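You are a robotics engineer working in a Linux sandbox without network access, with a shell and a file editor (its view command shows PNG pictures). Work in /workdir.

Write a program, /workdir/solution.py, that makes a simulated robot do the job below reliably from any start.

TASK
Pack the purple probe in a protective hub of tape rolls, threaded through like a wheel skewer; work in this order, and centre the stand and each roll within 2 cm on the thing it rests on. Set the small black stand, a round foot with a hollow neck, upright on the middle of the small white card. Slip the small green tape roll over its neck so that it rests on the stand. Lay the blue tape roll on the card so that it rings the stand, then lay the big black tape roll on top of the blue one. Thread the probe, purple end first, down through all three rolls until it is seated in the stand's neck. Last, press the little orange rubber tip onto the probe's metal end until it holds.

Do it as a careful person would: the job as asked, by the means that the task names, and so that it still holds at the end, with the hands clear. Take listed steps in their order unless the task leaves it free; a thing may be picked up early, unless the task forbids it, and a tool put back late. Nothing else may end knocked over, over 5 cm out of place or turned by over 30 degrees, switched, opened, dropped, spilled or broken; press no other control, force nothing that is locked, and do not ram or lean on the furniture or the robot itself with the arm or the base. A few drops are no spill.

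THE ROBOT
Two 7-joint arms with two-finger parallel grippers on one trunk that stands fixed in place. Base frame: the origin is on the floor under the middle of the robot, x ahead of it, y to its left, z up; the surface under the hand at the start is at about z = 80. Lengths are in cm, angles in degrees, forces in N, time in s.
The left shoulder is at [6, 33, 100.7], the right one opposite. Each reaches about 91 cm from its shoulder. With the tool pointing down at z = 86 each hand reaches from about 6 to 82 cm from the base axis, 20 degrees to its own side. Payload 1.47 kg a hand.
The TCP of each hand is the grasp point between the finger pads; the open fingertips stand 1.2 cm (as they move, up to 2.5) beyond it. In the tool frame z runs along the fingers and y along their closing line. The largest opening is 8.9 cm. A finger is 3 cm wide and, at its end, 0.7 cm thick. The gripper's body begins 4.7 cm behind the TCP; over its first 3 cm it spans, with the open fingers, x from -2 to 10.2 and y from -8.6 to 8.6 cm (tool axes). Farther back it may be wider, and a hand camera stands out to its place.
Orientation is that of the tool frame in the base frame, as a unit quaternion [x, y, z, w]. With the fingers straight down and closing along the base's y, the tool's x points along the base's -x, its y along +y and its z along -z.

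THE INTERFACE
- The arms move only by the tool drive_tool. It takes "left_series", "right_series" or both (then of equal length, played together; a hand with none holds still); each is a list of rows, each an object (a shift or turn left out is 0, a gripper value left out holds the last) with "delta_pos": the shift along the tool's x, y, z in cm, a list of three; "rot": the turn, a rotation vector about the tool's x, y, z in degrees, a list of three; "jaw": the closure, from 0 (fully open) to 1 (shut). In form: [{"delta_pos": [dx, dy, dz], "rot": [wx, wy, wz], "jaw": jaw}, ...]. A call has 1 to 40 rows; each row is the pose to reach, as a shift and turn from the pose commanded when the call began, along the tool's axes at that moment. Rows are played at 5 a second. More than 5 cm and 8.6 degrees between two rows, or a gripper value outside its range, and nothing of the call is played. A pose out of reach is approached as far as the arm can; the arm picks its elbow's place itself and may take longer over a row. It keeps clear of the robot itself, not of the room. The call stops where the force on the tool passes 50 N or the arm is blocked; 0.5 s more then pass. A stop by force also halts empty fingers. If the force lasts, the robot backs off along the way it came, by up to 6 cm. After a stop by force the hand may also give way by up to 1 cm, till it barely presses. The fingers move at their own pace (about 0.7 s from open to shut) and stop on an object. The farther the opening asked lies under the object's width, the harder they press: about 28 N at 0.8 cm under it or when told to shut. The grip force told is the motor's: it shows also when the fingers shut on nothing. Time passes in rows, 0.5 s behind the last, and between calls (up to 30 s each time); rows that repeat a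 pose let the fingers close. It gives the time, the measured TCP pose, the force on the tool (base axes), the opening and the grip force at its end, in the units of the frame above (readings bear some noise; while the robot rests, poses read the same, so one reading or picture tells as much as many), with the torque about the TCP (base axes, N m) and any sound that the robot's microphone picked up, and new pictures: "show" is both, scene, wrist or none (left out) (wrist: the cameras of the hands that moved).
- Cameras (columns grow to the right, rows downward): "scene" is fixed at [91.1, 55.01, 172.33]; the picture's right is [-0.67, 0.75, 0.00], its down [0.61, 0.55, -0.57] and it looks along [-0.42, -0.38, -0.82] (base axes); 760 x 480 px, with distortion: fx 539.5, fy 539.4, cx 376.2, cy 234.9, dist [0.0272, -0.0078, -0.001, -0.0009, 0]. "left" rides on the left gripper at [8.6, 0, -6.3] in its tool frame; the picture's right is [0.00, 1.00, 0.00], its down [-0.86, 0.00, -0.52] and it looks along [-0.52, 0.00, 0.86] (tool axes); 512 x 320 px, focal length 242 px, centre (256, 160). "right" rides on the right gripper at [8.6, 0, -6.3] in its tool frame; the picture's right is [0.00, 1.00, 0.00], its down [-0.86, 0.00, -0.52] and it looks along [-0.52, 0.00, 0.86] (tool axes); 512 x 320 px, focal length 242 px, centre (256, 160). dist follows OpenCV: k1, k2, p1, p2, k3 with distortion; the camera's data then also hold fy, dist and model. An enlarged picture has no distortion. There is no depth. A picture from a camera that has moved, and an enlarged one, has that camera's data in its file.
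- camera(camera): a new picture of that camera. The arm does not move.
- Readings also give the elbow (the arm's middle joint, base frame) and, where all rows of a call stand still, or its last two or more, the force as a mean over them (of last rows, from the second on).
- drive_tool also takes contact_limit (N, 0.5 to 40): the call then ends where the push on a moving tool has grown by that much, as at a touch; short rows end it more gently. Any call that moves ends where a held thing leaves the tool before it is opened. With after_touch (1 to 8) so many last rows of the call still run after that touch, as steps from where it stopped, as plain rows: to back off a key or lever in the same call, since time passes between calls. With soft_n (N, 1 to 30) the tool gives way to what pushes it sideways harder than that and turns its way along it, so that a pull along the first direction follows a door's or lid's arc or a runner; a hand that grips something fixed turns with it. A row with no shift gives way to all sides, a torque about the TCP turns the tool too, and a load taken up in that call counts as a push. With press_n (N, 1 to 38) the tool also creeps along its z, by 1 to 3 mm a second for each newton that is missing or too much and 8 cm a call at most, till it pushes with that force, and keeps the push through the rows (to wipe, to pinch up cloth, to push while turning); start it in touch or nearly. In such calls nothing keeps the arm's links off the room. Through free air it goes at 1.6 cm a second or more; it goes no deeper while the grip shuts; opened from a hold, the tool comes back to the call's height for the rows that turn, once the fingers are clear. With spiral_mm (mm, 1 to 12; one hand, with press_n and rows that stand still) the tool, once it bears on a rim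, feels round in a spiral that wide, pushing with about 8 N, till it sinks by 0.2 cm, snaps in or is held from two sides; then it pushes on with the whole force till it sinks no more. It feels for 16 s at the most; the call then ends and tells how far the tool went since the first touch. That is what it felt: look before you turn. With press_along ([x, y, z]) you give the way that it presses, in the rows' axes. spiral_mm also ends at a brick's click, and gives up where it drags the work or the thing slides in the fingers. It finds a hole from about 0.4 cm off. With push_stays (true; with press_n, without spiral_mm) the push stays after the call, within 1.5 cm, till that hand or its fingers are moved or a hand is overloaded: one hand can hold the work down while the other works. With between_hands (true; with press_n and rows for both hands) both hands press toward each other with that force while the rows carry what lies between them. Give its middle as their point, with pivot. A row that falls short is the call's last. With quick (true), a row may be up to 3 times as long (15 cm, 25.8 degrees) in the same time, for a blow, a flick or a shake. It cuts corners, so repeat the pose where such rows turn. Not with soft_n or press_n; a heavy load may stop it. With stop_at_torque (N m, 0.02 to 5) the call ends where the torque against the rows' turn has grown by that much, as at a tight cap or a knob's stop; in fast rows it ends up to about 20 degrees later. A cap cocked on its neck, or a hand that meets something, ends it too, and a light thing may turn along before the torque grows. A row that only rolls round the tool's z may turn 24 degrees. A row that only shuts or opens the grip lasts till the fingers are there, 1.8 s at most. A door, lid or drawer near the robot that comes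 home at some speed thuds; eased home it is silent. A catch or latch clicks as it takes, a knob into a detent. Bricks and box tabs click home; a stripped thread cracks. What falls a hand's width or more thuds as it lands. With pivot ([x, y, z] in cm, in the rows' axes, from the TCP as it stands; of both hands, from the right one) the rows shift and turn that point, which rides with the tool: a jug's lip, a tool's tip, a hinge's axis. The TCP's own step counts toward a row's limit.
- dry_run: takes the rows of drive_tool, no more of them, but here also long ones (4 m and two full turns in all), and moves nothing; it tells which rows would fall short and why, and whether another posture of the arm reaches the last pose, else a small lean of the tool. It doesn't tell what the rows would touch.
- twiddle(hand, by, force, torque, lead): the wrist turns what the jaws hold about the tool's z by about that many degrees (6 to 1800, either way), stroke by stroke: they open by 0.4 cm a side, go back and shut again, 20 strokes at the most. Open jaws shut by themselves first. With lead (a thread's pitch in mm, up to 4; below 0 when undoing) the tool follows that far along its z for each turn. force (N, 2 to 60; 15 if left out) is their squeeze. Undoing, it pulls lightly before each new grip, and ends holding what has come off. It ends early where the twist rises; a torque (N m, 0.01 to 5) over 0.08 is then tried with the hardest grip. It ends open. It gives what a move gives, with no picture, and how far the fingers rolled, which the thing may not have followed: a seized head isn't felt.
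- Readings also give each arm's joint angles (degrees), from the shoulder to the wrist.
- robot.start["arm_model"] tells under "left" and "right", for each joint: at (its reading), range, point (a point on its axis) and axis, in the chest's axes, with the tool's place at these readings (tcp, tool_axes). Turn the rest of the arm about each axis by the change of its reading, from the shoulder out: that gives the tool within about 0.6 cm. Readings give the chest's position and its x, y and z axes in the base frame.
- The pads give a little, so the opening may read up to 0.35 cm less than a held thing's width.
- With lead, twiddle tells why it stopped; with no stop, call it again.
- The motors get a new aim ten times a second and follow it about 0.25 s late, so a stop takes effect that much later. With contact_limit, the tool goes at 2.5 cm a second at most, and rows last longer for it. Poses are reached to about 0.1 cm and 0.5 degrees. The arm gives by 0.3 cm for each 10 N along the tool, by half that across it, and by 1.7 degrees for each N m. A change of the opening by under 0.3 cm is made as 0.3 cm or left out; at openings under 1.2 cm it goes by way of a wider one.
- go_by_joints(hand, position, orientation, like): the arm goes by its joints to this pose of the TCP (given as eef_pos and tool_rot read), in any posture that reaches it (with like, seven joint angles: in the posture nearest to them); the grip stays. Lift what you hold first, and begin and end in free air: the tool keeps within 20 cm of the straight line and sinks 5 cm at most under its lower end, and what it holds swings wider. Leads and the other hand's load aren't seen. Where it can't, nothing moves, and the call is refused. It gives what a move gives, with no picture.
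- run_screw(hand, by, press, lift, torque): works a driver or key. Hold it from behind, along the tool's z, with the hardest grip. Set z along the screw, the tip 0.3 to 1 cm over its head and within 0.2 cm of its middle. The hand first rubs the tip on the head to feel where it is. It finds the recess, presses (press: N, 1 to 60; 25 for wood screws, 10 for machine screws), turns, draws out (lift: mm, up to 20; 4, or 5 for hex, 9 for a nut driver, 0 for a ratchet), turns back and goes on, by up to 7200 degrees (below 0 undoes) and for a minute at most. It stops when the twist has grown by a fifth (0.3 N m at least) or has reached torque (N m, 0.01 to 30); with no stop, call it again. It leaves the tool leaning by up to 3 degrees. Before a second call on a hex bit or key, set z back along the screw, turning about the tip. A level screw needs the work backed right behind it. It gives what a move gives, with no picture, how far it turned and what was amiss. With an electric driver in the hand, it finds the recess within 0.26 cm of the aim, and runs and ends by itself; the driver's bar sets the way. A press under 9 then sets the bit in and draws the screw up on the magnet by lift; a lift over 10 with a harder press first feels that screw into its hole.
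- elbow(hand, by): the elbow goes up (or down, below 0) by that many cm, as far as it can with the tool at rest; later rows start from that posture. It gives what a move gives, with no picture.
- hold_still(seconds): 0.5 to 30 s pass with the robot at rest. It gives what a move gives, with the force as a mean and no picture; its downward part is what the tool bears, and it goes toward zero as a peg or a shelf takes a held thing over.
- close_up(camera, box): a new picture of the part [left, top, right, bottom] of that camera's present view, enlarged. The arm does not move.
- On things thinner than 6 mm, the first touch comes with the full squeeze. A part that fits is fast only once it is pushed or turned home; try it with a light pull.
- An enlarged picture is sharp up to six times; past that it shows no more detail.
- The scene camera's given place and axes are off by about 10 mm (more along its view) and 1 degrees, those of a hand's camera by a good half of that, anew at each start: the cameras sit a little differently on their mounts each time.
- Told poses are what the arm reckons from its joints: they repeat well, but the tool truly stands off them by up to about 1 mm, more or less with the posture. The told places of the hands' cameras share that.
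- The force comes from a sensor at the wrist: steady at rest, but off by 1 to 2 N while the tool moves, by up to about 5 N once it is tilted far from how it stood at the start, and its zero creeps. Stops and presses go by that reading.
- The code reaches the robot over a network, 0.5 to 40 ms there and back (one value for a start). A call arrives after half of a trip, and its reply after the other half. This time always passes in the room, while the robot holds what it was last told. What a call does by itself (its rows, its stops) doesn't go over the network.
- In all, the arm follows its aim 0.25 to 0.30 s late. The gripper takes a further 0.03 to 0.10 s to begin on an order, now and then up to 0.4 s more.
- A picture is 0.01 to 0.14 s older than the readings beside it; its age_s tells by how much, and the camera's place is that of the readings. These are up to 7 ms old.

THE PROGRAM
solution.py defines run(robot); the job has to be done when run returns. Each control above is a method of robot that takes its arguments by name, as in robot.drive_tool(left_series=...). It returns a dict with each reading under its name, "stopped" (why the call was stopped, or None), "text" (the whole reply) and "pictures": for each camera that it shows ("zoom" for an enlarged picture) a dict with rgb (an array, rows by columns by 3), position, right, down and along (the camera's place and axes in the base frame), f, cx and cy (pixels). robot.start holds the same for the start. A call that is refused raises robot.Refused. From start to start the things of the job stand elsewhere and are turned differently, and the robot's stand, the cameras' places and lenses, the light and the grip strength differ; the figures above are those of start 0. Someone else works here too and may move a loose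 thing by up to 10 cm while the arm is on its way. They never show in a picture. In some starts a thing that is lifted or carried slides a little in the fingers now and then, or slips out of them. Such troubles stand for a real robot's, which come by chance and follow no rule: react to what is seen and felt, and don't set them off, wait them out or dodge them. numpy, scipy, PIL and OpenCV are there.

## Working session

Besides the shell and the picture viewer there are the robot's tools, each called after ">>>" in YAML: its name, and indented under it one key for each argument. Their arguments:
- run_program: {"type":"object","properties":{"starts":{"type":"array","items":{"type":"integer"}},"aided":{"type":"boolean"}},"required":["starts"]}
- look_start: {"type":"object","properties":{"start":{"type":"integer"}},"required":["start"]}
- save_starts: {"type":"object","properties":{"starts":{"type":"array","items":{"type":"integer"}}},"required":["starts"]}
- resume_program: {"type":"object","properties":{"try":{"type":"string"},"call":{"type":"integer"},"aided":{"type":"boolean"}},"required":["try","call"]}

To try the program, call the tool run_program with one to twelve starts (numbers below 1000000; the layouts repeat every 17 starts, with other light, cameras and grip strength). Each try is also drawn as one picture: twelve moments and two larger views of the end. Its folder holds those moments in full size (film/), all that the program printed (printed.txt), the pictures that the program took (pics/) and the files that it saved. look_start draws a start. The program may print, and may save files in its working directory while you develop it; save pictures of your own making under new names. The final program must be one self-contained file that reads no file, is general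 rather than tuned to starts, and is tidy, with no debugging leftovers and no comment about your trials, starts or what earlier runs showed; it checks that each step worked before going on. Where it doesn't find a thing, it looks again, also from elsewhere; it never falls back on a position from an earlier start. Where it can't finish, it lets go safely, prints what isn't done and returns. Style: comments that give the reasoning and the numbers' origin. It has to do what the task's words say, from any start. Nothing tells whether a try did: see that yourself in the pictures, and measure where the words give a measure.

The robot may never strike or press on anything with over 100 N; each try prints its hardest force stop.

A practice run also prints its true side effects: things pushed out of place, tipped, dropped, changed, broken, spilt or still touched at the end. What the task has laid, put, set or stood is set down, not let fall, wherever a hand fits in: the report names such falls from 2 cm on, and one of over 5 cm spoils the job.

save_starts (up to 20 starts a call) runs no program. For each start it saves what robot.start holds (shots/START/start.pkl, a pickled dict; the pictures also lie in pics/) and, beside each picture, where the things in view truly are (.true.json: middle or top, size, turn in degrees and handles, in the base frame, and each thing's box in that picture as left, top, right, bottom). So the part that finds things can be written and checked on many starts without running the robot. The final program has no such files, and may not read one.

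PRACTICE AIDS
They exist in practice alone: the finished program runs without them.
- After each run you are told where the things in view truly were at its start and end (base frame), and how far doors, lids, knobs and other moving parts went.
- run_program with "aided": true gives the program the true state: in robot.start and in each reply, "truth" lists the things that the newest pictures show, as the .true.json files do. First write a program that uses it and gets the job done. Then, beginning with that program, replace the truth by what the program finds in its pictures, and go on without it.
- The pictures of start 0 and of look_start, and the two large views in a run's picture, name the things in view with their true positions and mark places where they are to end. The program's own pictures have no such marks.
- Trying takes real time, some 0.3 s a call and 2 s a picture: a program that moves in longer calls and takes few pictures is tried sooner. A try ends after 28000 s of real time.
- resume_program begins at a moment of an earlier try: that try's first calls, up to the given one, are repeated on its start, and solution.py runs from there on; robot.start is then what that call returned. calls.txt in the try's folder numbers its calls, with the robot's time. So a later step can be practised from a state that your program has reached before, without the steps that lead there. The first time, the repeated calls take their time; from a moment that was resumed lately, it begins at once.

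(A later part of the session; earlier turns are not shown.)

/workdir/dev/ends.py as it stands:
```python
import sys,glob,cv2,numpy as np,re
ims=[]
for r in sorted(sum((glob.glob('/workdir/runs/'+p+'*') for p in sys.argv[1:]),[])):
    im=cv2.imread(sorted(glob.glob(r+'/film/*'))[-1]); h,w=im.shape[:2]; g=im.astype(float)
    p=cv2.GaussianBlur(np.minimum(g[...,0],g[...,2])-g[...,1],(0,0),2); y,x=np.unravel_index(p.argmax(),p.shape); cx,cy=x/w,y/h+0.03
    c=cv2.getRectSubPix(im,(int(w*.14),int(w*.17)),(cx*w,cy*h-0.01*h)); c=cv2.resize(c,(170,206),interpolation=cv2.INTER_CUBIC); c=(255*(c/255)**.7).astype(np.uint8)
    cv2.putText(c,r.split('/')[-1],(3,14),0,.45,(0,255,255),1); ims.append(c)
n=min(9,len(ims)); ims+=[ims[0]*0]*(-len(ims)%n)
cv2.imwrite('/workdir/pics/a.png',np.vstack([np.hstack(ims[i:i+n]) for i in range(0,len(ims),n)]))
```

```bash
cd /workdir; python3 dev/ends.py 064; sed -n 200,640p solution.py
```

```text
    def about(self, middle, axis):
        return Pose(middle - self.height / 2 * axis, swing(UP, axis))

    def lose(self, dropped_at=None):
        """Give up its pose, because it is in doubt or because the thing fell from that one."""
        if dropped_at or self.pose:
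            self.last_place, self.last_pose = self.middle(dropped_at), None if dropped_at else self.pose
            self.pose = None


class Roll(Thing):
    """A roll of tape on a cardboard core 0.31 cm thick; `shade` is the tape's, or None for black."""

    def __init__(self, name, height, bore, radius, shade, *grips):
        core = bore + 0.31
        outlines = [Outline(turned([(height, bore)]), "hole"), Outline(turned([(height, core)]), "core"),
                    Outline(turned([(0, radius), (height, radius)]), shade)]
        # Only the want of blue outside its core tells the black roll from the blue one.
        tape = [(radius, shade, 1), (core, shade, -1)] if shade else [(core, "blue", 1)]
        super().__init__(name, Solid(tubes=[(0, height, bore, radius)]), outlines,
                         [(bore, "hole", 1), (core, "core", 1)] + tape, shade or "cardboard", grips)


def make_things():
    """The sizes were measured on the parts; the card is a 5 x 3 inch index card."""
    corners = np.array([[x, y, 0.1] for x in (-6.36, 6.36) for y in (-3.82, 3.82)])
    card = Thing("card", Solid(boxes=[[(-6.35, -3.81, 0), (6.35, 3.81, 0.1)]]), [Outline(corners, "light")])
    # The stand may be near the turntable or at arm's length, so the hand may lean in to it.
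    stand = Thing("stand", Solid(tubes=[(0, 1.0, 0, 3.4), (1.0, 5.5, 1.0, 1.35)]),
                  [Outline(turned([(5.5, 0.99)]), "dark"),
                   Outline(turned([(1.4, 1.34), (5.42, 1.34), (5.5, 1.26)]), None, root=1.5, weight=0.7),
                   Outline(turned([(0, 3.39), (1.03, 3.39)]), None, weight=0.5)],
                  [(1.0, "dark", 1)],
                  grips=[Grip(4.0, 2.7, 5.5, tilts=(0, -15, -25, -35)),
                         Grip(4.0, 2.7, 5.5, tilts=(90, 65, 115), makeshift=True)])
    # A roll that has fallen may lean on the hub or stand on its rim, and is then taken aslant.
    aslant = dict(tilts=(20, -20, 45, -45), makeshift=True)
    # The second grip takes the green roll by what stands out over the blue one.
    green = Roll("green roll", 1.9, 1.72, 3.1, "green", Grip(1.65, 6.2, 8.9),
                 Grip(2.6, 6.2, 7.6, makeshift=True), Grip(1.9, 6.2, 8.9, **aslant))
    # The big rolls are wider than the hand opens and are taken by the wall. The blue one is held
    # by its upper 0.7 cm only, since the inner finger can go no lower than the green roll's top.
    blue = Roll("blue roll", 2.5, 3.79, 5.6, "blue",
                Grip(2.95, 2.05, 4.0, offset=4.55), Grip(2.6, 2.05, 4.0, offset=4.55, **aslant))
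    black = Roll("black roll", 4.8, 3.78, 5.75, None,
                 Grip(3.45, 2.2, 4.2, offset=4.6), Grip(4.4, 2.2, 4.2, offset=4.6, **aslant))
    # The probe is held high on its barrel, which keeps the fingers over the rolls once it is seated,
    # and nearly crosswise: at a tilt of 49 the camera would see it end on.
    probe = Thing("probe", Solid(tubes=[(0, BARREL, 0, 0.8), (BARREL, 11.8, 0, 0.5), (11.8, 12.8, 0, 0.4)]),
                  [Outline(turned([(0, 0.72), (0.08, 0.795), (BARREL - 0.15, 0.795), (BARREL, 0.65)]), "purple"),
                   Outline(turned([(BARREL, 0.5)]), "bare", weight=0.5),
                   Outline(turned([(BARREL, 0.5), (11.75, 0.5), (12.68, 0.4), (12.8, 0.28)]), None,
                           root=BARREL + 0.1, weight=0.4)],
                  hue="purple",
                  grips=[Grip(8.1, 1.6, 4.0, tilts=(72, 65))]
                  + [Grip(height, width, width + 2.2, tilts=(90, 57, 123, -57, -123), makeshift=True)
                     for height, width in ((7.5, 1.6), (11.0, 1.0), (2.5, 1.6))])
    dome = [(1.38 + 0.78 * np.sin(a), 0.1 + 0.7 * np.cos(a)) for a in np.linspace(0, np.pi / 2, 10)]
    tip = Thing("rubber tip", Solid(tubes=[(0, 1.6, 0, 0.8), (1.6, 2.15, 0, 0.3)]),
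                [Outline(turned([(0, 0.78), (0.09, 0.8)] + dome), "orange")], hue="orange",
                grips=[Grip(1.45, 1.55, 3.5, tilts=(0, -15, -25)), Grip(0.8, 1.55, 3.5, tilts=(65, 57)),
                       Grip(0.8, 1.55, 3.5, tilts=(90, -90, 115, -115, -65), makeshift=True)])
    return card, stand, green, blue, black, probe, tip


# What is built onto the bench, measured from the point of the bench top under the red stop knob:
# the knob, its control box, the turntable with its frame and test piece, the meter, the weights,
# the sample bars, and whatever stands farther back.
KNOB_HEIGHT = 8.6
FIXTURES = [
    (Solid(tubes=[(0, 9.6, 0, 2.2)],
           boxes=[[(-7.8, -3.4, 0), (9.2, 21.6, 6.0)], [(-3, 3, 0), (9.2, 21.6, 7.2)],
                  [(3.7, -35, 0), (20, -15, 1.5)], [(7.5, -31, 0), (18, -19, 17)],
                  [(-8.3, -69.5, 0), (7, -48.9, 6.0)], [(-5.5, -68, 0), (7, -50, 7.2)],
                  [(-8, -98, 0), (-2.5, -74.5, 7.5)], [(-7, 27.5, 0), (18, 62, 4.5)],
                  [(18, -120, 0), (60, 80, 40)]]), Pose()),
    (Solid(tubes=[(9.8, 12, 0, 11.2)]), Pose([11.1, -24.9, 0])),
]
BENCH_FRONT = 36  # how far the bench's front edge is before the knob
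FREE_SPOTS = np.array([(x, y, 0.0) for x in range(-31, -10, 3) for y in range(-78, 22, 3)])  # on its open part


# ---------------------------------------------------------------------------- seeing


def white_balance(rgb):
    """Gains that make the picture's commonest hue, the grey of bench and floor, neutral."""
    pixels = rgb.reshape(-1, 3).astype(np.float32)
    pixels = pixels[(pixels.min(1) > 25) & (pixels.max(1) < 200)]
    return 1 / np.median(pixels / pixels.mean(1, keepdims=True), axis=0)


class Camera:
    """A pinhole camera, whose frame has the picture's right, down and along as axes.

    `blockers` are the solids that may hide things from it, each with its pose.
    """

    def __init__(self, pose, picture, blockers=()):
        self.pose, self.blockers = pose, blockers
        self.focal = picture["f"]
        self.centre = np.array([picture["cx"], picture["cy"]]) - 0.5
        self.size = np.array(picture["rgb"].shape[1::-1])

    def project(self, points):
        local = self.pose.to_local(points)
        return self.centre + self.focal * local[..., :2] / np.maximum(local[..., 2:], 0.5)

    def scale(self, points):
        """Pixels per cm at these points."""
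        return self.focal / np.maximum(self.pose.to_local(points)[..., 2], 0.5)

    def rays(self, pixels):
        flat = (pixels - self.centre) / self.focal
        return np.concatenate([flat, np.ones_like(flat[..., :1])], -1) @ self.pose.R.T

    def on_level(self, pixels, z):
        rays = self.rays(pixels)
        return self.pose.p + rays * (z - self.pose.p[2]) / np.minimum(rays[..., 2:], -1e-3)

    def shows(self, points, thing, pose, alone=False):
        """Which of these points of a thing at that pose lie in the picture with nothing in front;
        `alone` leaves all other things out."""
        pixels = self.project(points)
        steps = np.geomspace(0.1, 0.8 * norm(self.pose.p - points[0]), 60)[:, None]
        sight = points[:, None] + unit(self.pose.p - points)[:, None] * steps
        shown = np.all((pixels > 3) & (pixels < self.size - 4), axis=-1)
        shown &= thing.solid.distance(pose.to_local(sight)).min(1) > -0.06
        for solid, place in self.blockers:
            if solid is not thing.solid and not alone:
                shown &= solid.distance(place.to_local(sight)).min(1) > 0.03
        return shown


def told_pose(picture):
    axes = np.column_stack([picture[name] for name in ("right", "down", "along")])
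    return Pose(picture["position"], Rotation.from_matrix(axes).as_matrix())


class View(Camera):
    """A picture with its camera; `mount` is where the camera truly is, seen from its told pose."""

    def __init__(self, picture, gains, mount=Pose(), blockers=()):
        self.told = told_pose(picture)
        super().__init__(self.told @ mount, picture, blockers)
        self.rgb = picture["rgb"].astype(np.float32) * gains
        self.shades = {}

    def shade(self, name):
        """That shade over the whole picture, and the grain of its slope."""
        if name not in self.shades:
            image = cv2.GaussianBlur(SHADES[name](*cv2.split(self.rgb)), (0, 0), 0.8)
            self.shades[name] = image, 0.15 + 1.5 * np.median(np.abs(np.diff(image)))
        return self.shades[name]


def sample(image, pixels):
    return cv2.remap(image, pixels.astype(np.float32), None, cv2.INTER_LINEAR,
                     borderMode=cv2.BORDER_REPLICATE)


def trace(view, points, count=72):
    """Places spread evenly round the hull of the points as seen, and its outward normals."""
    hull = points[cv2.convexHull(view.project(points).astype(np.float32), returnPoints=False)[:, 0]]
    hull = np.vstack([hull, hull[:1]])
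    steps = np.diff(view.project(hull), axis=0)
    arc = np.r_[0, np.cumsum(norm(steps))]
    at = (np.arange(count) + 0.5) * arc[-1] / count
    side = np.clip(np.searchsorted(arc, at) - 1, 0, max(len(steps) - 1, 0))
    places = np.column_stack([np.interp(at, arc, coordinate) for coordinate in hull.T])
    return places, unit(steps[side])[:, ::-1] * [1, -1]


def find_edges(thing, pose, view, reach):
    """Look up to `reach` to both sides of the thing's outlines for the steepest edge.

    Gives, for each place that is in view: the place, the normal of the plane through the camera
    and the edge, the pixels per cm there, how far the edge stands out of the grain (0 to 1), and
    the outline's weight.
    """
    found = []
    for outline in thing.outlines:
        places, normals = trace(view, pose.to_world(outline.points))
        shown = view.shows(places, thing, pose) & (pose.to_local(places)[:, 2] > outline.root)
        if not shown.any():
            continue
        places, normals = places[shown], normals[shown]
        image, grain = view.shade(outline.shade or "light")
        pixels, scale, tangents = view.project(places), view.scale(places), normals[:, ::-1] * [1, -1]
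        step = np.maximum(reach * scale / 14, 0.25)
        offsets = np.arange(-15, 16) * step[:, None]
        lines = pixels[:, None] + offsets[..., None] * normals[:, None]
        profile = np.mean([sample(image, lines + k * tangents[:, None]) for k in (-1.5, 0, 1.5)], axis=0)
        fall = (profile[:, :-2] - profile[:, 2:]) / np.minimum(2 * step, 2)[:, None]
        fall = np.maximum(fall, 0) if outline.shade else np.abs(fall)
        peak = np.argmax(fall * np.hanning(41)[6:-6], axis=1)[:, None]
        near = np.abs(np.arange(29) - peak) * step[:, None] <= np.maximum(step, 1.5)[:, None]
        height = np.take_along_axis(fall, peak, 1)
        crest = np.maximum(fall - 0.5 * height, 0) * near + 1e-9
        edge = pixels + normals * ((crest * offsets[:, 1:-1]).sum(1) / crest.sum(1))[:, None]
        planes = unit(np.cross(view.rays(edge), view.rays(edge + tangents)))
        clear = np.clip(height[:, 0] / grain / 2 - 0.75, 0, 1)
        found.append((places, planes, scale, clear, np.full(len(places), outline.weight)))
    return [np.concatenate(part) for part in zip(*found)] or [np.zeros((0, 3))] * 2 + [np.zeros(0)] * 3


def wrong_tape(roll, pose, views):
    """Whether another roll lies there; the two big ones have like cores, so edges don't part them.
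    Blue less red is 0.2 to 0.4 of their sum on blue tape, and under 0.06 on the others."""
    places = pose.to_world(turned([(roll.height, roll.radius - 0.6), (roll.height / 2, roll.radius)], 24))
    r, _, b = np.vstack([sample(view.rgb, view.project(places)[None])[0, view.shows(places, roll, pose)]
                         for view in views]).T
    return len(r) > 0 and (np.mean(b - r > 0.12 * (b + r + 10)) > 0.3) != (roll.hue == "blue")


def fit(thing, seed, views, slack, reach=0.6, axes=np.eye(3)):
    """Move the thing from the seed pose till its outlines lie on the edges in the views.

    `slack` tells how far the seed may be off: three shifts and three turns about `axes`. Gives the
    pose, and the share of the outline in view that has an edge on it.
    """
    basis = np.kron(np.eye(2), axes) * np.r_[slack[:3], np.radians(slack[3:])]
    pivot, change, pose = thing.middle(seed), np.zeros(6), seed
    for width in np.geomspace(reach, 0.1, 6):
        edges = [find_edges(thing, pose, view, width) for view in views]
        places, planes, scale, clear, weight = (np.concatenate(part) for part in zip(*edges))
        if len(places) < 15 * len(views):
            return seed, 0.0
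        eyes = np.concatenate([np.tile(view.pose.p, (len(e[0]), 1)) for view, e in zip(views, edges)])
        misses = np.sum(planes * (places - eyes), axis=1)
        slopes = np.c_[planes, np.cross(places - thing.middle(pose), planes)] @ basis
        misses -= slopes @ change
        tolerance = np.maximum(0.3 * width, 0.8 / scale)
        # Neighbouring places err together, so each counts as if it were 0.4 mm and a pixel off.
        trust = weight * clear / (0.04 ** 2 + 1 / scale ** 2)
        for _ in range(4):
            weights = trust / (1 + ((misses + slopes @ change) / tolerance) ** 2) ** 2
            change = -np.linalg.solve(slopes.T * weights @ slopes + np.eye(6), slopes.T * weights @ misses)
        motion = basis @ change
        turn = rot(np.degrees(motion[3:]))
        pose = Pose(pivot + motion[:3] + turn @ (seed.p - pivot), turn @ seed.R)
    on_edge = np.abs(misses + slopes @ change) < np.maximum(0.06, 1 / scale)
    if norm(change) > 4 or (isinstance(thing, Roll) and wrong_tape(thing, pose, views)):
        return seed, 0.0
    return pose, float(np.average(clear * on_edge, weights=weight))


def agreement(thing, pose, views):
    """The mean share over views from several places; the arm's errors shift each by some 0.1 cm."""
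    return np.mean([fit(thing, pose, [view], [0.1, 0.1, 0.1, 0.3, 0.3, 0.3], 0.3)[1] for view in views])


def level_grid(low, high, z, cell):
    xs, ys = np.meshgrid(np.arange(low[0], high[0], cell), np.arange(low[1], high[1], cell))
    return np.dstack([xs, ys, np.full_like(xs, z)])


def from_above(view, shade, grid):
    """A shade redrawn on a level grid, with grain 0 and no slope where the picture doesn't reach."""
    pixels = view.project(grid)
    inside = np.all((pixels > 0) & (pixels < view.size - 1), axis=-1)
    if not inside.any():
        return np.zeros(inside.shape, np.float32), inside
    spacing = norm(grid[0, 1] - grid[0, 0]) * np.median(view.scale(grid[inside]))
    return sample(cv2.GaussianBlur(view.shade(shade)[0], (0, 0), 0.35 * spacing), pixels), inside


def downhill(image, floor):
    """Where the image falls off to, as x and y of a vector that is near 1 long if it is steep."""
    slopes = -np.array(np.gradient(image))[::-1]
    return slopes / (np.hypot(*slopes) + floor)


def ring_seeds(thing, view, low, high, z):
    """Upright poses on level z where the picture slopes the way of the thing's rings, best first."""
    cell, score = 0.2, 0
    grid = level_grid(low - thing.radius, high + thing.radius, z + thing.height, cell)
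    for radius, shade, weight in thing.rings:
        image, inside = from_above(view, shade, grid)
        down_x, down_y = downhill(image, 1.5) * inside
        reach = int(radius / cell) + 2
        dy, dx = np.mgrid[-reach:reach + 1, -reach:reach + 1]
        band = np.maximum(1 - np.abs(np.hypot(dx, dy) - radius / cell), 0)
        band /= band.sum() * np.maximum(np.hypot(dx, dy), 1)
        score += weight * (cv2.filter2D(down_x, -1, band * dx) + cv2.filter2D(down_y, -1, band * dy))
    peaks = (score == cv2.dilate(score, np.ones((11, 11)))) & (score > 0.25)
    seeds = [Pose(top - thing.height * UP) for top in grid[peaks][np.argsort(-score[peaks])[:60]]]
    return [seed for seed in seeds if view.shows(seed.to_world(thing.outlines[0].points), thing, seed).mean() > 0.4]


def outline_seeds(thing, view, place):
    """Poses of any tilt within 10 cm of the place that suit the picture's slopes, best first.

    Each attitude is drawn once and slid over the picture, which amounts to a turn about the camera.
    """
    span, found = int(10 * view.scale(place)), []
    slopes = {shade: np.pad(downhill(cv2.GaussianBlur(view.shade(shade or "light")[0], (0, 0), 1.5), 0.5),
                            ((0, 0), (span, span), (span, span)))
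              for shade in (outline.shade for outline in thing.outlines)}
    for axis, rise in product(fan((0, 1), (20, 6), (40, 12), (60, 16), (80, 18), (112, 18)), (-1, 1.5, 4)):
        pose, falls = thing.about(place + rise * UP, axis), []
        for outline in thing.outlines:
            places, normals = trace(view, pose.to_world(outline.points), 24)
            shown = view.shows(places, thing, pose, alone=True) & (pose.to_local(places)[:, 2] > outline.root)
            for (u, v), normal in zip(view.project(places[shown]).round().astype(int), normals[shown]):
                down_x, down_y = slopes[outline.shade][:, v:v + 2 * span:2, u:u + 2 * span:2]
                fall = float(normal[0]) * down_x + float(normal[1]) * down_y
                falls.append(fall if outline.shade else np.abs(fall) - 0.3)
        if falls:
            score = np.sum(falls, axis=0) / np.sqrt(len(falls))
            slide = 2 * np.array(np.unravel_index(score.argmax(), score.shape))[::-1] - span
            pixel = view.project(thing.middle(pose))
            turn = swing(view.rays(pixel), view.rays(pixel + slide))
            found.append((score.max(), Pose(view.pose.p, turn) @ (pose + -view.pose.p)))
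    return [pose for _, pose in sorted(found, key=lambda item: -item[0])]


def patches(view, hue, z, least, most):
    """Patches of that hue with an area between the bounds, as points on level z, largest first."""
    mask = HUES[hue](*cv2.split(cv2.GaussianBlur(view.rgb, (0, 0), 0.8))).astype(np.uint8)
    count, labels = cv2.connectedComponents(cv2.morphologyEx(mask, cv2.MORPH_CLOSE, np.ones((3, 3))))
    found = []
    for label in np.flatnonzero(np.bincount(labels.ravel(), minlength=count)[1:] > 12) + 1:
        points = view.on_level(np.argwhere(labels == label)[:, ::-1], z)
        area = np.sum(view.scale(points) ** -2.0)
        if least < area < most:
            found.append((area, points))
    return [points for _, points in sorted(found, key=lambda item: -item[0])]


def coloured(thing, view, z):
    """Patches of the thing's hue, from a tenth of its size as seen from the side to five times that."""
    side = 2 * thing.radius * thing.height
    return patches(view, thing.hue, z + thing.radius, 0.1 * side, 5 * side)


def probe_seeds(probe, view, z):
    """The probe lying along each purple patch, either way round, with its barrel on the patch."""
    seeds = []
    for points in coloured(probe, view, z):
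        middle = points.mean(0)
        line = np.linalg.svd(points - middle, full_matrices=False)[2][0]
        for axis in (line, -line):
            ends = np.percentile((points - middle) @ axis, [0.5, 99.5])
            seeds.append(probe.about(middle + (ends.mean() + (probe.height - BARREL) / 2) * axis, axis))
    return seeds


def fan(*cones):
    """Directions spread round cones about the upright, each given as (tilt, count)."""
    return [rot([0, 0, 360 * k / count]) @ rot([0, tilt, 0]) @ UP for tilt, count in cones for k in range(count)]


def meeting_point(views, bundles, guess):
    """Where the views' bundles of rays meet; the guess decides what they leave open."""
    across = [np.eye(3) - np.outer(ray, ray) for ray in (unit(rays.mean(0)) for rays in bundles)]
    return np.linalg.solve(sum(across) + 0.002 * np.eye(3),
                           sum(a @ view.pose.p for a, view in zip(across, views)) + 0.002 * guess)


def common_line(bundles):
    """The direction of a rod: each bundle of rays spans a plane that holds it."""
    planes = [np.linalg.svd(rays, full_matrices=False)[2][2] for rays in bundles]
    return np.linalg.svd(np.array(planes))[2][2]


def card_seeds(view, low, high, z):
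    """White rectangles of the card's size. The higher cuts part it from the floor behind it."""
    cell = 0.2
    grid = level_grid(low - 8, high + 8, z, cell)
    image, inside = from_above(view, "white", grid)
    seeds = []
    for cut in np.linspace(*np.percentile(image[inside], [20, 99.8]), 7)[2:-1] if inside.any() else []:
        white = (inside & (image > cut)).astype(np.uint8)
        for contour in cv2.findContours(white, cv2.RETR_EXTERNAL, cv2.CHAIN_APPROX_NONE)[0]:
            middle, (length, width), turn = cv2.minAreaRect(contour)
            if length < width:
                length, width, turn = width, length, turn + 90
            if abs(length * cell - 12.7) < 1.2 and abs(width * cell - 7.6) < 1.2:
                seeds.append(Pose(grid[0, 0] + cell * np.r_[middle, 0], rot([0, 0, turn])))
    return seeds


# ---------------------------------------------------------------------------- the arms

OPEN = 8.9  # the largest opening
TOUCH = 3.0  # a push that is felt for sure: the reading is off by 1 to 2 N while the tool moves
GIVE = 0.08  # about how far the arm falls short of its aim for each newton that it pushes down with


class Setback(Exception):
    """An attempt came to nothing; a fresh look may put it right."""


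class NoRoom(Setback):
    """No hand gets at a place."""


def finger_reach(width):
    """How far the fingertips stand beyond the TCP; the linkage draws them back as it opens."""
    return np.interp(width, [1.8, 2.7, 4.4, 6.2, 7.6, OPEN], [2.5, 2.47, 2.37, 2.05, 1.7, 1.22])


def finger_boxes(width):
    """Pad, rib, link and knuckle of both fingers, in the tool frame."""
    y, z = width / 2, finger_reach(width)
    parts = [(y + 0.7, z - 0.8, z), (y + 1.3, z - 4.3, z - 0.8), (y + 3, z - 6.3, z - 3.8),
             (min(y + 5.3, 8.8), -10, z - 6.3)]
    return [[(-1.5, min(side * y, side * back), z0), (1.5, max(side * y, side * back), z1)]
            for back, z0, z1 in parts for side in (1, -1)]


# Palm, motor housing, cable box and camera, in the tool frame.
BODY_BOXES = [[(-2.4, -5.3, -8), (2.4, 5.3, -4.7)], [(-4, -5.3, -24), (4, 5.3, -8)],
              [(-5.8, -1.5, -12.8), (-3.3, 1.5, -8.2)], [(2, -2.5, -10), (11.2, 2.5, -5)]]


def hand_skin(width):
    """Points about 1.5 cm apart on the surface of the hand."""
    skin = []
    for low, high in np.array(finger_boxes(width) + BODY_BOXES):
        lines = [np.linspace(a, b, int((b - a) // 1.8) + 2) for a, b in zip(low, high)]
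        grid = np.stack(np.meshgrid(*lines), -1).reshape(-1, 3)
        skin.append(grid[np.any((grid == low) | (grid == high), axis=1)])
    return np.vstack(skin)


def between(start, goal, step, long_way=False):
    """Poses along a straight line, at most `step` and 7 degrees apart (a row allows 5 and 8.6)."""
    (yaw, lean), (goal_yaw, goal_lean) = yaw_and_lean(start.R), yaw_and_lean(goal.R)
    turn = wrap(goal_yaw - yaw)
    turn -= 360 * np.sign(turn) * long_way
    count = int(max(norm(goal.p - start.p) / step, np.hypot(turn, norm(goal_lean - lean)) / 7)) + 1
    return [Pose(start.p + t * (goal.p - start.p), attitude(yaw + t * turn) @ rot(lean + t * (goal_lean - lean)))
            for t in np.arange(1, count + 1) / count]


class Arm:
    """One arm with its gripper and its camera."""

    def __init__(self, job, name):
```

View /workdir/pics/a.png

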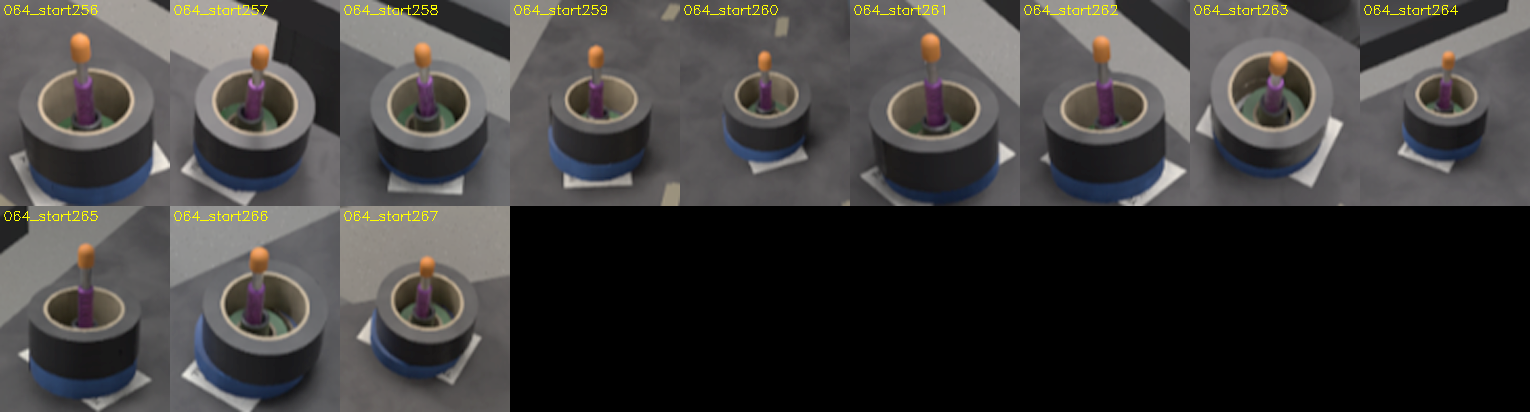

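```bash
cd /workdir; sed -n 640,1180p solution.py
```

```text
    def __init__(self, job, name):
        self.job, self.name, self.side = job, name, 1 if name == "left" else -1
        start = job.robot.start
        model, chest = start["arm_model"][name], np.array(start["chest position"])
        self.model_angles, self.limits = np.array(model["at"]), np.array(model["range"])
        self.model_points, self.model_axes = np.array(model["point"]) + chest, unit(np.array(model["axis"]))
        self.model_tool = Pose(model["tcp"] + chest, Rotation.from_matrix(np.transpose(model["tool_axes"])).as_matrix())
        self.lens = start["pictures"][name]
        self.gains = white_balance(self.lens["rgb"])
        self.camera_seat = self.pose.inverse @ told_pose(self.lens)
        self.mount = Pose()
        self.load = None  # the thing in the fingers
        self.grip = None  # how it was taken
        self.in_hand = None  # its pose in the tool frame
        self.given_up = []  # each load that it had to put down again

    def reading(self, name):
        return np.array(self.job.reply[f"{self.name}_{name}"], float)

    @property
    def pose(self):
        return Pose(self.reading("eef_pos"), Rotation.from_quat(self.reading("tool_rot")).as_matrix())

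    @property
    def carried(self):
        return self.pose @ self.in_hand

    @property
    def width(self):
        return float(self.reading("width"))

    # -- kinematics

    def forward(self, joints):
        """The tool's pose at these joint angles, and its motion per radian of each joint."""
        carried, points, axes = Pose(), [], []
        for point, axis, change in zip(self.model_points, self.model_axes, joints - self.model_angles):
            points.append(carried.to_world(point))
            axes.append(carried.R @ axis)
            turn = rot(axis * change)
            carried = carried @ Pose(point - turn @ point, turn)
        tool = carried @ self.model_tool
        return tool, np.c_[np.cross(axes, tool.p - np.array(points)), 20 * np.array(axes)].T

    def solve(self, pose, joints, free=range(7)):
        """The joint angles that reach the pose by the least change from these, or None.

        With all joints free this is how the arm itself follows rows.
        """
        joints, free = np.array(joints, float), list(free)
        for _ in range(25):
            tool, slopes = self.forward(joints)
            miss = np.r_[pose.p - tool.p, 20 * cv2.Rodrigues(pose.R @ tool.R.T)[0].ravel()]
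            if norm(miss) < 0.15:
                return joints
            slopes = slopes[:, free]
            change = np.degrees(np.linalg.solve(slopes.T @ slopes + np.eye(len(free)), slopes.T @ miss))
            joints[free] += change * min(1, 25 / np.abs(change).max())
        return None

    def posture(self, pose):
        """The joint angles that reach the pose with the elbow up (third joint at 0), or None."""
        bearing = heading(pose.along(-25) - self.model_points[0])
        roll = self.side * (yaw_and_lean(pose.R)[0] - bearing) - 180
        joints = self.solve(pose, [-self.side * bearing, 0, 0, 100, 0, 80, roll], free=[0, 1, 3, 4, 5, 6])
        return None if joints is None else wrap(joints)

    def strain(self, joints):
        """0 for an easy posture. It grows as the arm swings across the trunk, as the elbow straightens
        or folds tight, as the wrist straightens, and toward the ends of the joints' ranges."""
        if joints is None or np.any(np.abs(joints - self.limits.mean(1)) > np.diff(self.limits)[:, 0] / 2 - 3):
            return np.inf
        excess = [(joints[0] - 65) / 12, (55 - joints[3]) / 15, (joints[3] - 145) / 20, (abs(joints[4]) - 100) / 40,
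                  (35 - joints[5]) / 25, (joints[5] - 150) / 15, (abs(joints[6]) - 125) / 25]
        return float(np.sum(np.maximum(excess, 0) ** 2))

    def follow(self, path):
        """The joint angles in which these rows would end, or None if the arm can't keep to them.
        Within 12 degrees of straight, the wrist might flip over to its other, cramped side."""
        joints = self.reading("joint angles")
        least_bend = 12 if joints[5] > 12 else -np.inf
        for pose in path:
            joints = self.solve(pose, joints)
            if self.strain(joints) == np.inf or joints[5] < least_bend:
                return None
        return joints

    def gets_to(self, goal):
        """Whether rows alone would take the hand there, turning it one way round or the other."""
        return any(self.follow(between(self.pose, goal, 2.5, long_way)) is not None for long_way in (False, True))

    # -- moving

    def drive(self, path, **options):
        """Play these poses as rows. Tells whether that went through without a stop.

        The arm takes 0.7 s to come to rest and a picture may be 0.14 s old, while a call waits only
        0.5 s; so the last row is held for two more.
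        """
        path = path + path[-1:] * 2
        for first in range(0, len(path), 40):
            base = self.pose.inverse
            rows = [{"delta_pos": (base @ pose).p.tolist(), "rot": rotvec((base @ pose).R).tolist()}
                    for pose in path[first:first + 40]]
            self.job.reply = self.job.robot.drive_tool(**{f"{self.name}_series": rows}, **options)
            self.check_load()
            if self.job.reply["stopped"]:
                return False
        return True

    def line(self, goal, step=1.5, **options):
        return self.drive(between(self.pose, goal, step), **options)

    def feel(self, goal, force):
        """Creep toward the goal till something pushes back that hard. Tells whether it did."""
        return not self.line(goal, step=0.25, contact_limit=force)

    def push(self, depth, force):
        """Push the load down by up to that depth with up to that force. Tells whether it met something.
        A stop by force takes the push off again; if the load slides in the fingers first, that is done here."""
        idle = self.reading("force")[2]
        stopped = not self.line(self.pose + -(depth + GIVE * force) * UP, step=0.15, contact_limit=force)
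        met = stopped or self.reading("force")[2] - idle > force / 2
        for _ in range(4):
            left_over = self.reading("force")[2] - idle
            if left_over > TOUCH:
                self.line(self.pose + GIVE * left_over * UP, step=0.25)
        return met

    def line_up(self, goal):
        """A move lands only to 0.1 cm but is read to 0.01, so mend one that lands wide."""
        self.line(goal)
        for _ in range(3):
            miss = goal.p - self.pose.p
            if norm(miss[:2]) > 0.06:
                self.line(self.pose + 0.6 * miss)

    def by_joints(self, goal, like=None):
        """Tells whether the robot found a way, to the posture nearest `like` or else to any."""
        with suppress(self.job.robot.Refused):
            self.job.reply = self.job.robot.go_by_joints(
                hand=self.name, position=goal.p.tolist(), orientation=Rotation.from_matrix(goal.R).as_quat().tolist(),
                **({} if like is None else {"like": like.tolist()}))
            self.check_load()
            return True
        return False

    def swing_to(self, goal):
        """Go into the posture with the elbow up. If the robot finds no way there, the hand first
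        goes up high, with the forearm level and the wrist straight, in steps that leave it no choice."""
        joints, now = self.posture(goal), self.reading("joint angles")
        if not self.by_joints(goal, joints):
            for via in np.linspace(now, [now[0], -15, 0, 110, now[4], 15, now[6]], 5)[1:]:
                pose = self.forward(via)[0]
                if pose.p[2] > self.job.table + 22:
                    self.by_joints(pose, via)
            if not (self.by_joints(goal, joints) or self.by_joints(goal)):
                raise Setback(f"the {self.name} arm finds no way")

    def jaw(self, width):
        rows = [{"jaw": float(np.clip(1 - width / OPEN, 0, 1))}] * 2
        self.job.reply = self.job.robot.drive_tool(**{f"{self.name}_series": rows})

    def check_load(self):
        """Fingers that are told to shut close up as soon as their load is gone."""
        if self.load and self.width < 0.6 * self.grip.width:
            thing, self.load = self.load, None
            thing.lose(self.carried)
            self.jaw(self.grip.opening)
            raise Setback(f"the {thing.name} slipped out of the fingers")

    # -- seeing

    def own_blockers(self, tool):
        fingers = [(Solid(boxes=finger_boxes(self.width)), tool)]
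        return fingers + ([(self.load.solid, tool @ self.in_hand)] if self.load else [])

    def camera(self, tool):
        """The hand's camera as it would be with the tool at that pose."""
        return Camera(tool @ self.camera_seat @ self.mount, self.lens, self.own_blockers(tool) + self.job.solids())

    def aimed_at(self, point, R, distance, off_axis=25.0):
        """The tool pose that puts the point that far from the camera, and that many degrees from
        the fingers' direction. The picture's middle is at 31, and the fingers begin at 39."""
        return Pose(point - R @ (self.camera_seat.p + distance * rot([0, -off_axis, 0]) @ UP), R)

    def snap(self, points=None):
        """A picture, enlarged around these points if any are given."""
        camera, robot = self.camera(self.pose), self.job.robot
        zoom = 1
        if points is not None:
            pixels = np.clip(camera.project(points), 0, camera.size)
            low, high = pixels.min(0), pixels.max(0)
            margin = 0.7 * camera.scale(points.mean(0))
            zoom = min(6, (camera.size / (high - low + 2 * margin)).min())
        if zoom < 1.2:
            picture = robot.camera(camera=self.name)["pictures"][self.name]
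        else:
            size = camera.size / zoom
            corner = np.clip((low + high - size) / 2, 0, camera.size - size)
            box = np.r_[corner, corner + size].round().astype(int).tolist()
            picture = robot.close_up(camera=self.name, box=box)["pictures"]["zoom"]
        return View(picture, self.gains, self.mount, camera.blockers)


# ---------------------------------------------------------------------------- the work cell

# How far a first guess may be off (three shifts, three turns) for a thing that rests flat on a
# known level, and for one that may lie anyhow.
RESTING = [1.5, 1.5, 0.02, 0.05, 0.05, 6]
LOOSE = [1.5, 1.5, 1.5, 12, 12, 12]
SEEN, CLEAR = 0.6, 0.75  # shares of an outline that must lie on edges; chance gives about a third
BENCH_LOW, BENCH_HIGH = np.array([28.0, -70.0]), np.array([84.0, 70.0])  # what the hands can reach
MARGIN = 1.5  # room kept to everything on the way


class Stuck(Exception):
    """The job can't go on."""


class Cell:
    """What is known of the bench, and the looking and moving that rest on it."""

    def __init__(self, robot):
        self.robot, self.reply = robot, robot.start
        self.things = make_things()
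        self.card, self.stand, self.green, self.blue, self.black, self.probe, self.tip = self.things
        self.arms = self.left, self.right = Arm(self, "left"), Arm(self, "right")
        self.table = 80.0  # as told; the first camera calibration measures it
        self.knob, self.fixtures = None, []

    # -- room

    def solids(self, skip=()):
        """The fixtures and the things at rest, each with its pose."""
        skip = [*skip, *(arm.load for arm in self.arms)]
        return self.fixtures + [(thing.solid, thing.pose) for thing in self.things if thing.pose and thing not in skip]

    def room(self, points, skip=()):
        """The least distance of these points from the fixtures and the things, even from those whose
        place is in doubt. The card lies flat."""
        skip, points = (self.card, *skip), points[points[:, 2] < max(self.table + 20, points[:, 2].min() + 3)]
        doubtful = [(thing.solid, thing.last_pose) for thing in self.things
                    if thing.last_pose and not thing.pose and thing not in skip]
        return min([solid.distance(pose.to_local(points)).min() for solid, pose in self.solids(skip) + doubtful],
                   default=np.inf)

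    def skin(self, arm):
        skin = hand_skin(arm.width)
        return np.vstack([skin, arm.in_hand.to_world(arm.load.skin)]) if arm.load else skin

    def route(self, arm, goal):
        """Rows that go up, across and down, no higher than needed; None if the arm has no such way.

        Going across, an empty hand stays over anything that may be loose on the bench, and a load
        over the flat things. Near its ends the way may be as tight as the ends are; but it goes
        across with less than the full margin only for a short hop, or from under an overhang.
        """
        start, skin = arm.pose, self.skin(arm)
        floor = self.table + (3.0 if arm.load else 7.0)
        full = MARGIN + (2.5 if arm.load and arm.grip.makeshift else 0)
        ends = [(end.p, self.room(end.to_world(skin))) for end in (start, goal)]

        def roomy(poses, margin, least):
            for pose in poses:
                needed = min([margin] + [room - 0.1 + 0.1 * norm(pose.p - p) for p, room in ends])
                if self.room(pose.to_world(skin)) < max(needed, least):
                    return False
            return True

        def passable(poses, margin, room):
            """Straight up or down, the way may narrow to half the room at its foot: rolls overhang."""
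            return all(self.room(pose.to_world(skin)) > min(margin, room / 2, room) - 0.1 for pose in poses)

        short = norm(goal.p - start.p) < 6 and norm(rotvec(start.R.T @ goal.R)) < 20
        demands = [(full, 0.1)] if short else [(full, full), (full * 2 / 3, 0.1)]
        heights = min(start.p[2], goal.p[2]) + np.array([0, 1, 2, 3, 4.5, 6, 8, 10, 13, 16, 20])
        for (margin, least), height, long_way in product(demands, heights, (False, True)):
            over_start, over_goal = (end + max(height - end.p[2], 0) * UP for end in (start, goal))
            up = between(start, over_start, 2) if height > start.p[2] else []
            across = between(over_start, over_goal, 2.5, long_way)
            down = between(over_goal, goal, 2) if height > goal.p[2] else []
            high = short or all(pose.to_world(skin)[:, 2].min() >= floor for pose in across[:-1])
            if (high and roomy([over_start, *across], margin, least) and passable(up, margin, ends[0][1])
                    and passable(down, margin, ends[1][1]) and arm.follow(up + across + down) is not None):
                return up + across + down
        return None

    def park(self, arm):
        """Take the hand out to its own side, beside the bench's front edge."""
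        rest = Pose([30, 48 * arm.side, 108], attitude(110 * arm.side))
        if norm(arm.pose.p - rest.p) > 2:
            self.rise(arm)
            arm.swing_to(rest)

    def overhead(self, arm, pose):
        """The pose raised to where a move by the joints, which may sag 5 cm, stays clear of everything.
        The arm reaches less far up there, so it comes in till the elbow is bent by 40 degrees."""
        over = Pose([min(pose.p[0], 56), pose.p[1], max(pose.p[2], self.table + 26)], pose.R)
        inward = unit((arm.model_points[0] - over.p) * [1, 1, 0])
        for nearer in (over + back * inward for back in range(0, 17, 4)):
            joints = arm.posture(nearer)
            if joints is not None and joints[3] > 40:
                return nearer
        return over

    def rise(self, arm):
        """Lift the hand out from among the things."""
        if arm.pose.p[2] < self.table + 24:
            clear = self.overhead(arm, arm.pose)
            arm.drive(self.route(arm, clear) or between(arm.pose, clear, 2))

    def travel(self, arm, goal):
        """Bring the hand to a pose in free air."""
        other = self.arms[arm is self.left]
        if other.side * (other.pose.p[1] - goal.p[1]) < 60:
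            self.park(other)
        path = self.route(arm, goal)
        # On long ways the elbow drifts round; an empty hand doesn't let it go past 70 degrees.
        if path is None or (not arm.load and abs(arm.follow(path)[2]) > 70):
            self.rise(arm)
            arm.swing_to(self.overhead(arm, goal))
            path = self.route(arm, goal)
        if path is None or not arm.drive(path) or norm(arm.pose.p - goal.p) > 1:
            raise Setback(f"the {arm.name} hand did not get where it should")

    def visit(self, arm, goal):
        """Travel with an empty hand, and tell whether it got there: the arm shuns its own trunk."""
        with suppress(Setback):
            self.travel(arm, goal)
            return True
        return False

    # -- finding things

    def sunk(self, thing, pose):
        """How far that pose puts the thing into the bench, beyond the 0.2 cm that a measure may err.
        Edges that merge with the dark bench make a thing seem smaller, and so farther away."""
        return max(self.table - 0.2 - pose.to_world(thing.points)[:, 2].min(), 0)

    def confirm(self, arm, thing, seed, needed=SEEN):
        """Measure the thing in a close picture if it is about where the seed says."""
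        views = [arm.snap(seed.to_world(thing.points))]
        pose, share = fit(thing, seed, views, RESTING)
        # Rims that lie 0.35 cm apart may be taken for each other, so a poor fit is begun anew nearby.
        for shift in fan((90, 6)) if share < 0.85 else []:
            found = fit(thing, seed + 0.4 * shift, views, RESTING)
            pose, share = found if found[1] > share + 0.03 else (pose, share)
        # It may be tilted after all; and the barrel of a lying probe fits as well the other way round.
        rivals = [(seed, LOOSE)]
        if thing is self.probe and seed.axis[2] < 0.7:
            rivals.append((pose @ Pose(BARREL * UP, rot([180, 0, 0])), RESTING))
        for rival, slack in rivals:
            found = fit(thing, rival, views, slack)
            # The card is seen before the camera is calibrated, so it alone may seem to lie too low.
            if found[1] > share + 0.12 and (thing is self.card or not self.sunk(thing, found[0])):
                pose, share = found
        if share > SEEN:
            thing.last_place = thing.middle(pose)  # worth a look from all sides, if this one won't do
        if share > needed:
            thing.pose = pose
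        return share > needed

    def guesses(self, thing, view):
        """Poses in which a wide picture may show the thing resting on the bench."""
        if thing is self.card:
            seeds = card_seeds(view, BENCH_LOW, BENCH_HIGH, self.table)
        elif thing is self.probe:
            seeds = probe_seeds(thing, view, self.table)
        elif thing is self.tip:
            seeds = [laid_flat(Pose(points.mean(0)), self.table) for points in coloured(thing, view, self.table)]
        else:
            seeds = ring_seeds(thing, view, BENCH_LOW, BENCH_HIGH, self.table)
        return [seed for seed in seeds if self.on_bench(thing.middle(seed))][:8]

    def on_bench(self, point, inset=-5):
        """Whether the point is over the open bench top, within reach, and that far behind the front
        edge; a first guess at a thing near that edge may fall 5 cm before it."""
        under = np.r_[point[:2], self.table + 1]
        return (np.all((point[:2] > BENCH_LOW) & (point[:2] < BENCH_HIGH))
                and point[0] > self.knob[0] - BENCH_FRONT + inset
                and all(solid.distance(pose.to_local(under)) > 0 for solid, pose in self.fixtures))

    def spot(self, arm, thing, view):
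        """Pick the thing out of a wide picture, and confirm it; one picture has to be a clear one."""
        found = sorted((fit(thing, seed, [view], RESTING) for seed in self.guesses(thing, view)), key=lambda f: -f[1])
        return any(self.confirm(arm, thing, pose, CLEAR) for pose, share in found[:3] if share > 0.3)

    def look(self, arm, thing):
        """Measure the thing from where the hand is: where it was, or else anywhere in view."""
        return bool(thing.pose and self.confirm(arm, thing, thing.pose)) or self.spot(arm, thing, arm.snap())

    def lookouts(self, near=None):
        """Move a hand from one high view of the bench to the next, and yield it at each."""
        places = [(62, 22), (62, -22), (46, 0), (48, 42), (48, -42)]
        if near is not None:
            places = [np.clip(near[:2], (42, -50), (64, 50))] + sorted(places, key=lambda p: norm(p - near[:2]))
        for yaw, tilt, distance in ((180, 31, 38), (90, 15, 34), (270, 15, 34)):
            for x, y in places:
                arm = self.left if y >= 0 else self.right
                pose = arm.aimed_at(np.array([x, y, self.table]), attitude(yaw, tilt), distance, off_axis=31)
                if arm.strain(arm.posture(pose)) < 4 and self.visit(arm, pose):
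                    yield arm

    def views_around(self, place):
        """Look at a place from above and from the sides that the arm gets to, yielding it each time."""
        arm = self.left if place[1] >= 0 else self.right
        facing, skin = rot([0, 0, heading(arm.model_points[0] - place)]), hand_skin(arm.width)
        for side in fan((0, 1), (30, 4)):
            poses = [arm.aimed_at(place, swing(UP, facing @ side) @ attitude(yaw, 31), 34, off_axis=31)
                     for yaw in range(0, 360, 30)]
            cost, pose = min(((arm.strain(arm.posture(pose)) + norm(rotvec(arm.pose.R.T @ pose.R)) / 200, pose)
                              for pose in poses if self.room(pose.to_world(skin)) > 3),
                             key=lambda option: option[0], default=(np.inf, None))
            if cost < 6 and self.visit(arm, pose):
                yield arm

    def examine(self, thing, place):
        """Find how the thing lies near that place, be it tilted or on top of others."""
        views, bundles, seeds = [], [], []
        for arm in self.views_around(place):
            view = arm.snap()
            if thing.rings:
                views.append(view)
                seeds += outline_seeds(thing, view, place)[:4]
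                continue
            patch = min(coloured(thing, view, place[2]), key=lambda p: norm(p.mean(0) - place), default=None)
            if patch is not None and norm(patch.mean(0) - place) < 10:
                views.append(arm.snap(patch.mean(0) + 0.7 * thing.height * np.array(fan((90, 4)))))
                bundles.append(unit(patch - view.pose.p))
        if bundles and thing is self.probe:
            middle, line = meeting_point(views, bundles, place), common_line(bundles)
            seeds = [thing.about(middle + shift * axis, axis) for axis in (line, -line) for shift in (-1, 0.5, 2)]
            seeds += probe_seeds(thing, views[0], self.table)
        elif bundles:
            middle = meeting_point(views, bundles, place)
            seeds = [thing.about(middle, axis) for axis in fan((0, 1), (45, 6), (90, 10), (135, 6))]

        def rank(found):
            """From above, the tip looks the same upside down and sunk 0.5 cm into the bench."""
            pose, share = found
            return self.sunk(thing, pose) - share

        rough = sorted((fit(thing, seed, views, LOOSE, reach=1.2) for seed in seeds), key=rank)
        poses = [fit(thing, pose, views, LOOSE)[0] for pose, _ in rough[:4] if self.on_bench(thing.middle(pose))]
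        pose, share = min(((pose, agreement(thing, pose, views)) for pose in poses), key=rank, default=(None, 0))
        if share > SEEN:
            thing.pose = self.settled(thing, pose)
        return share > SEEN

    def settled(self, thing, pose):
        """A pose that is nearly flat on the bench, standing or lying, made exactly so. A roll has
        two like faces; its top is the one that looks up, or else toward the robot."""
        middle, axis = thing.middle(pose), pose.axis
        if isinstance(thing, Roll) and axis @ (UP - 0.1 * X) < 0:
            axis = -axis
        flat, level = (UP, thing.height / 2) if axis[2] > 0.7 else (unit(axis * [1, 1, 0]), thing.radius)
        if angle(axis, flat) < 4 and abs(middle[2] - self.table - level) < 0.5:
            middle, axis = np.r_[middle[:2], self.table + level], flat
        return thing.about(middle, axis)

    def search(self, thing):
        """Look all over the bench for a thing whose place isn't known, first where it was lost."""
        tried = []
        for arm in self.lookouts(thing.last_place):
            view = arm.snap()
            # One picture doesn't tell how the tip lies, nor whether the probe is propped up.
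            if thing not in (self.probe, self.tip) and self.spot(arm, thing, view):
                return
            places = [patch.mean(0) for patch in coloured(thing, view, self.table)] if thing.hue else []
            if thing.last_place is not None and thing is not self.card:
                places = sorted(places, key=lambda place: norm(place - thing.last_place)) + [thing.last_place]
            for place in (np.r_[place[:2], self.table + 2] for place in places):
                if self.on_bench(place) and all(norm(place - other) > 4 for other in tried):
                    tried.append(place)
                    if self.examine(thing, place):
                        return
        raise Stuck(f"the {thing.name} is nowhere to be seen")

    def find_fixtures(self, arm):
        """Place the bench's fixtures by the stop knob, the only red disc 3 cm across, if it is in view."""
        for points in patches(arm.snap(), "red", self.table + KNOB_HEIGHT, 6, 14):
            middle = points.mean(0)
            if norm(points - middle).max() < 2.4 and np.all(middle[:2] < BENCH_HIGH + 5):
                self.knob = middle - KNOB_HEIGHT * UP
                self.fixtures = [(solid, pose + self.knob) for solid, pose in FIXTURES]
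                return True
        return False

    def survey(self):
        """Calibrate both cameras, and find the fixtures and every thing.

        The fixtures come first, roughly, since the plates of the sample bars are as big as the card.
        """
        if not any(map(self.find_fixtures, chain(self.arms, self.lookouts()))):
            raise Stuck("the bench's fixtures could not be placed")
        if not any(self.look(arm, self.card) for arm in self.arms):
            self.search(self.card)
        # An arm's own errors grow as it stretches, so the nearer one measures the bench's level.
        near, far = self.arms if self.card.pose.p[1] > 0 else self.arms[::-1]
        self.calibrate(near, table_slack=0.05)
        self.calibrate(far, table_slack=0.005)
        placed = False
        for arm in self.lookouts():
            placed = placed or self.find_fixtures(arm)
            view = arm.snap()
            missing = [thing for thing in self.things if not (thing.pose or self.spot(arm, thing, view))]
            if placed and not missing:
                return

    # -- calibrating

    def card_edges(self, arm):
        """The card's edges in a picture. The camera may be 2 cm off its told place along its view,
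        which makes the card seem that much higher or lower."""
        card, view, slack = self.card, arm.snap(), [1, 1, 1, 2, 2, 2]
        seeds = [card.pose] + [seed for rise in (0, 1.5, -1.5)
                               for seed in card_seeds(view, BENCH_LOW, BENCH_HIGH, self.table + rise)[::2]]
        fits = [fit(card, fit(card, seed, [view], slack, reach=1.5)[0], [view], slack) for seed in seeds]
        pose, share = max((found for found in fits if self.on_bench(found[0].p)),
                          key=lambda found: found[1], default=(None, 0))
        if share < SEEN:
            return None
        if pose.R[:, 0] @ card.pose.R[:, 0] < 0:  # half a turn looks the same, but all sightings must agree
            pose = pose @ Pose(R=rot([0, 0, 180]))
        if norm((pose.p - card.pose.p)[:2]) > 3:
            card.pose = laid_flat(pose, self.table)
        places, planes, _, clear, _ = find_edges(card, pose, view, 0.15)
        true = (np.abs(np.sum(planes * (places - view.pose.p), axis=1)) < 0.06) & (clear > 0.9)
        return view.told, pose.to_local(places[true]), planes[true] @ view.pose.R

    def sight_card(self, arm):
        """The card's edges from seven poses, or from those of them that the arm gets to.

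        Turns about the upright give the camera's place across the tool, tilts its place along the
        tool, and two heights part its direction from its place. The fingertips stay 9 cm up.
        """
        middle, sightings = self.card.pose.p, []
        away = middle - arm.model_points[0]
        # Beyond 58 cm from the shoulder the hand leans in, which gains 0.6 cm a degree.
        lean = rot(unit(np.cross(away, UP)) * np.clip((norm(away[:2]) - 58) / 0.6, 0, 28))
```

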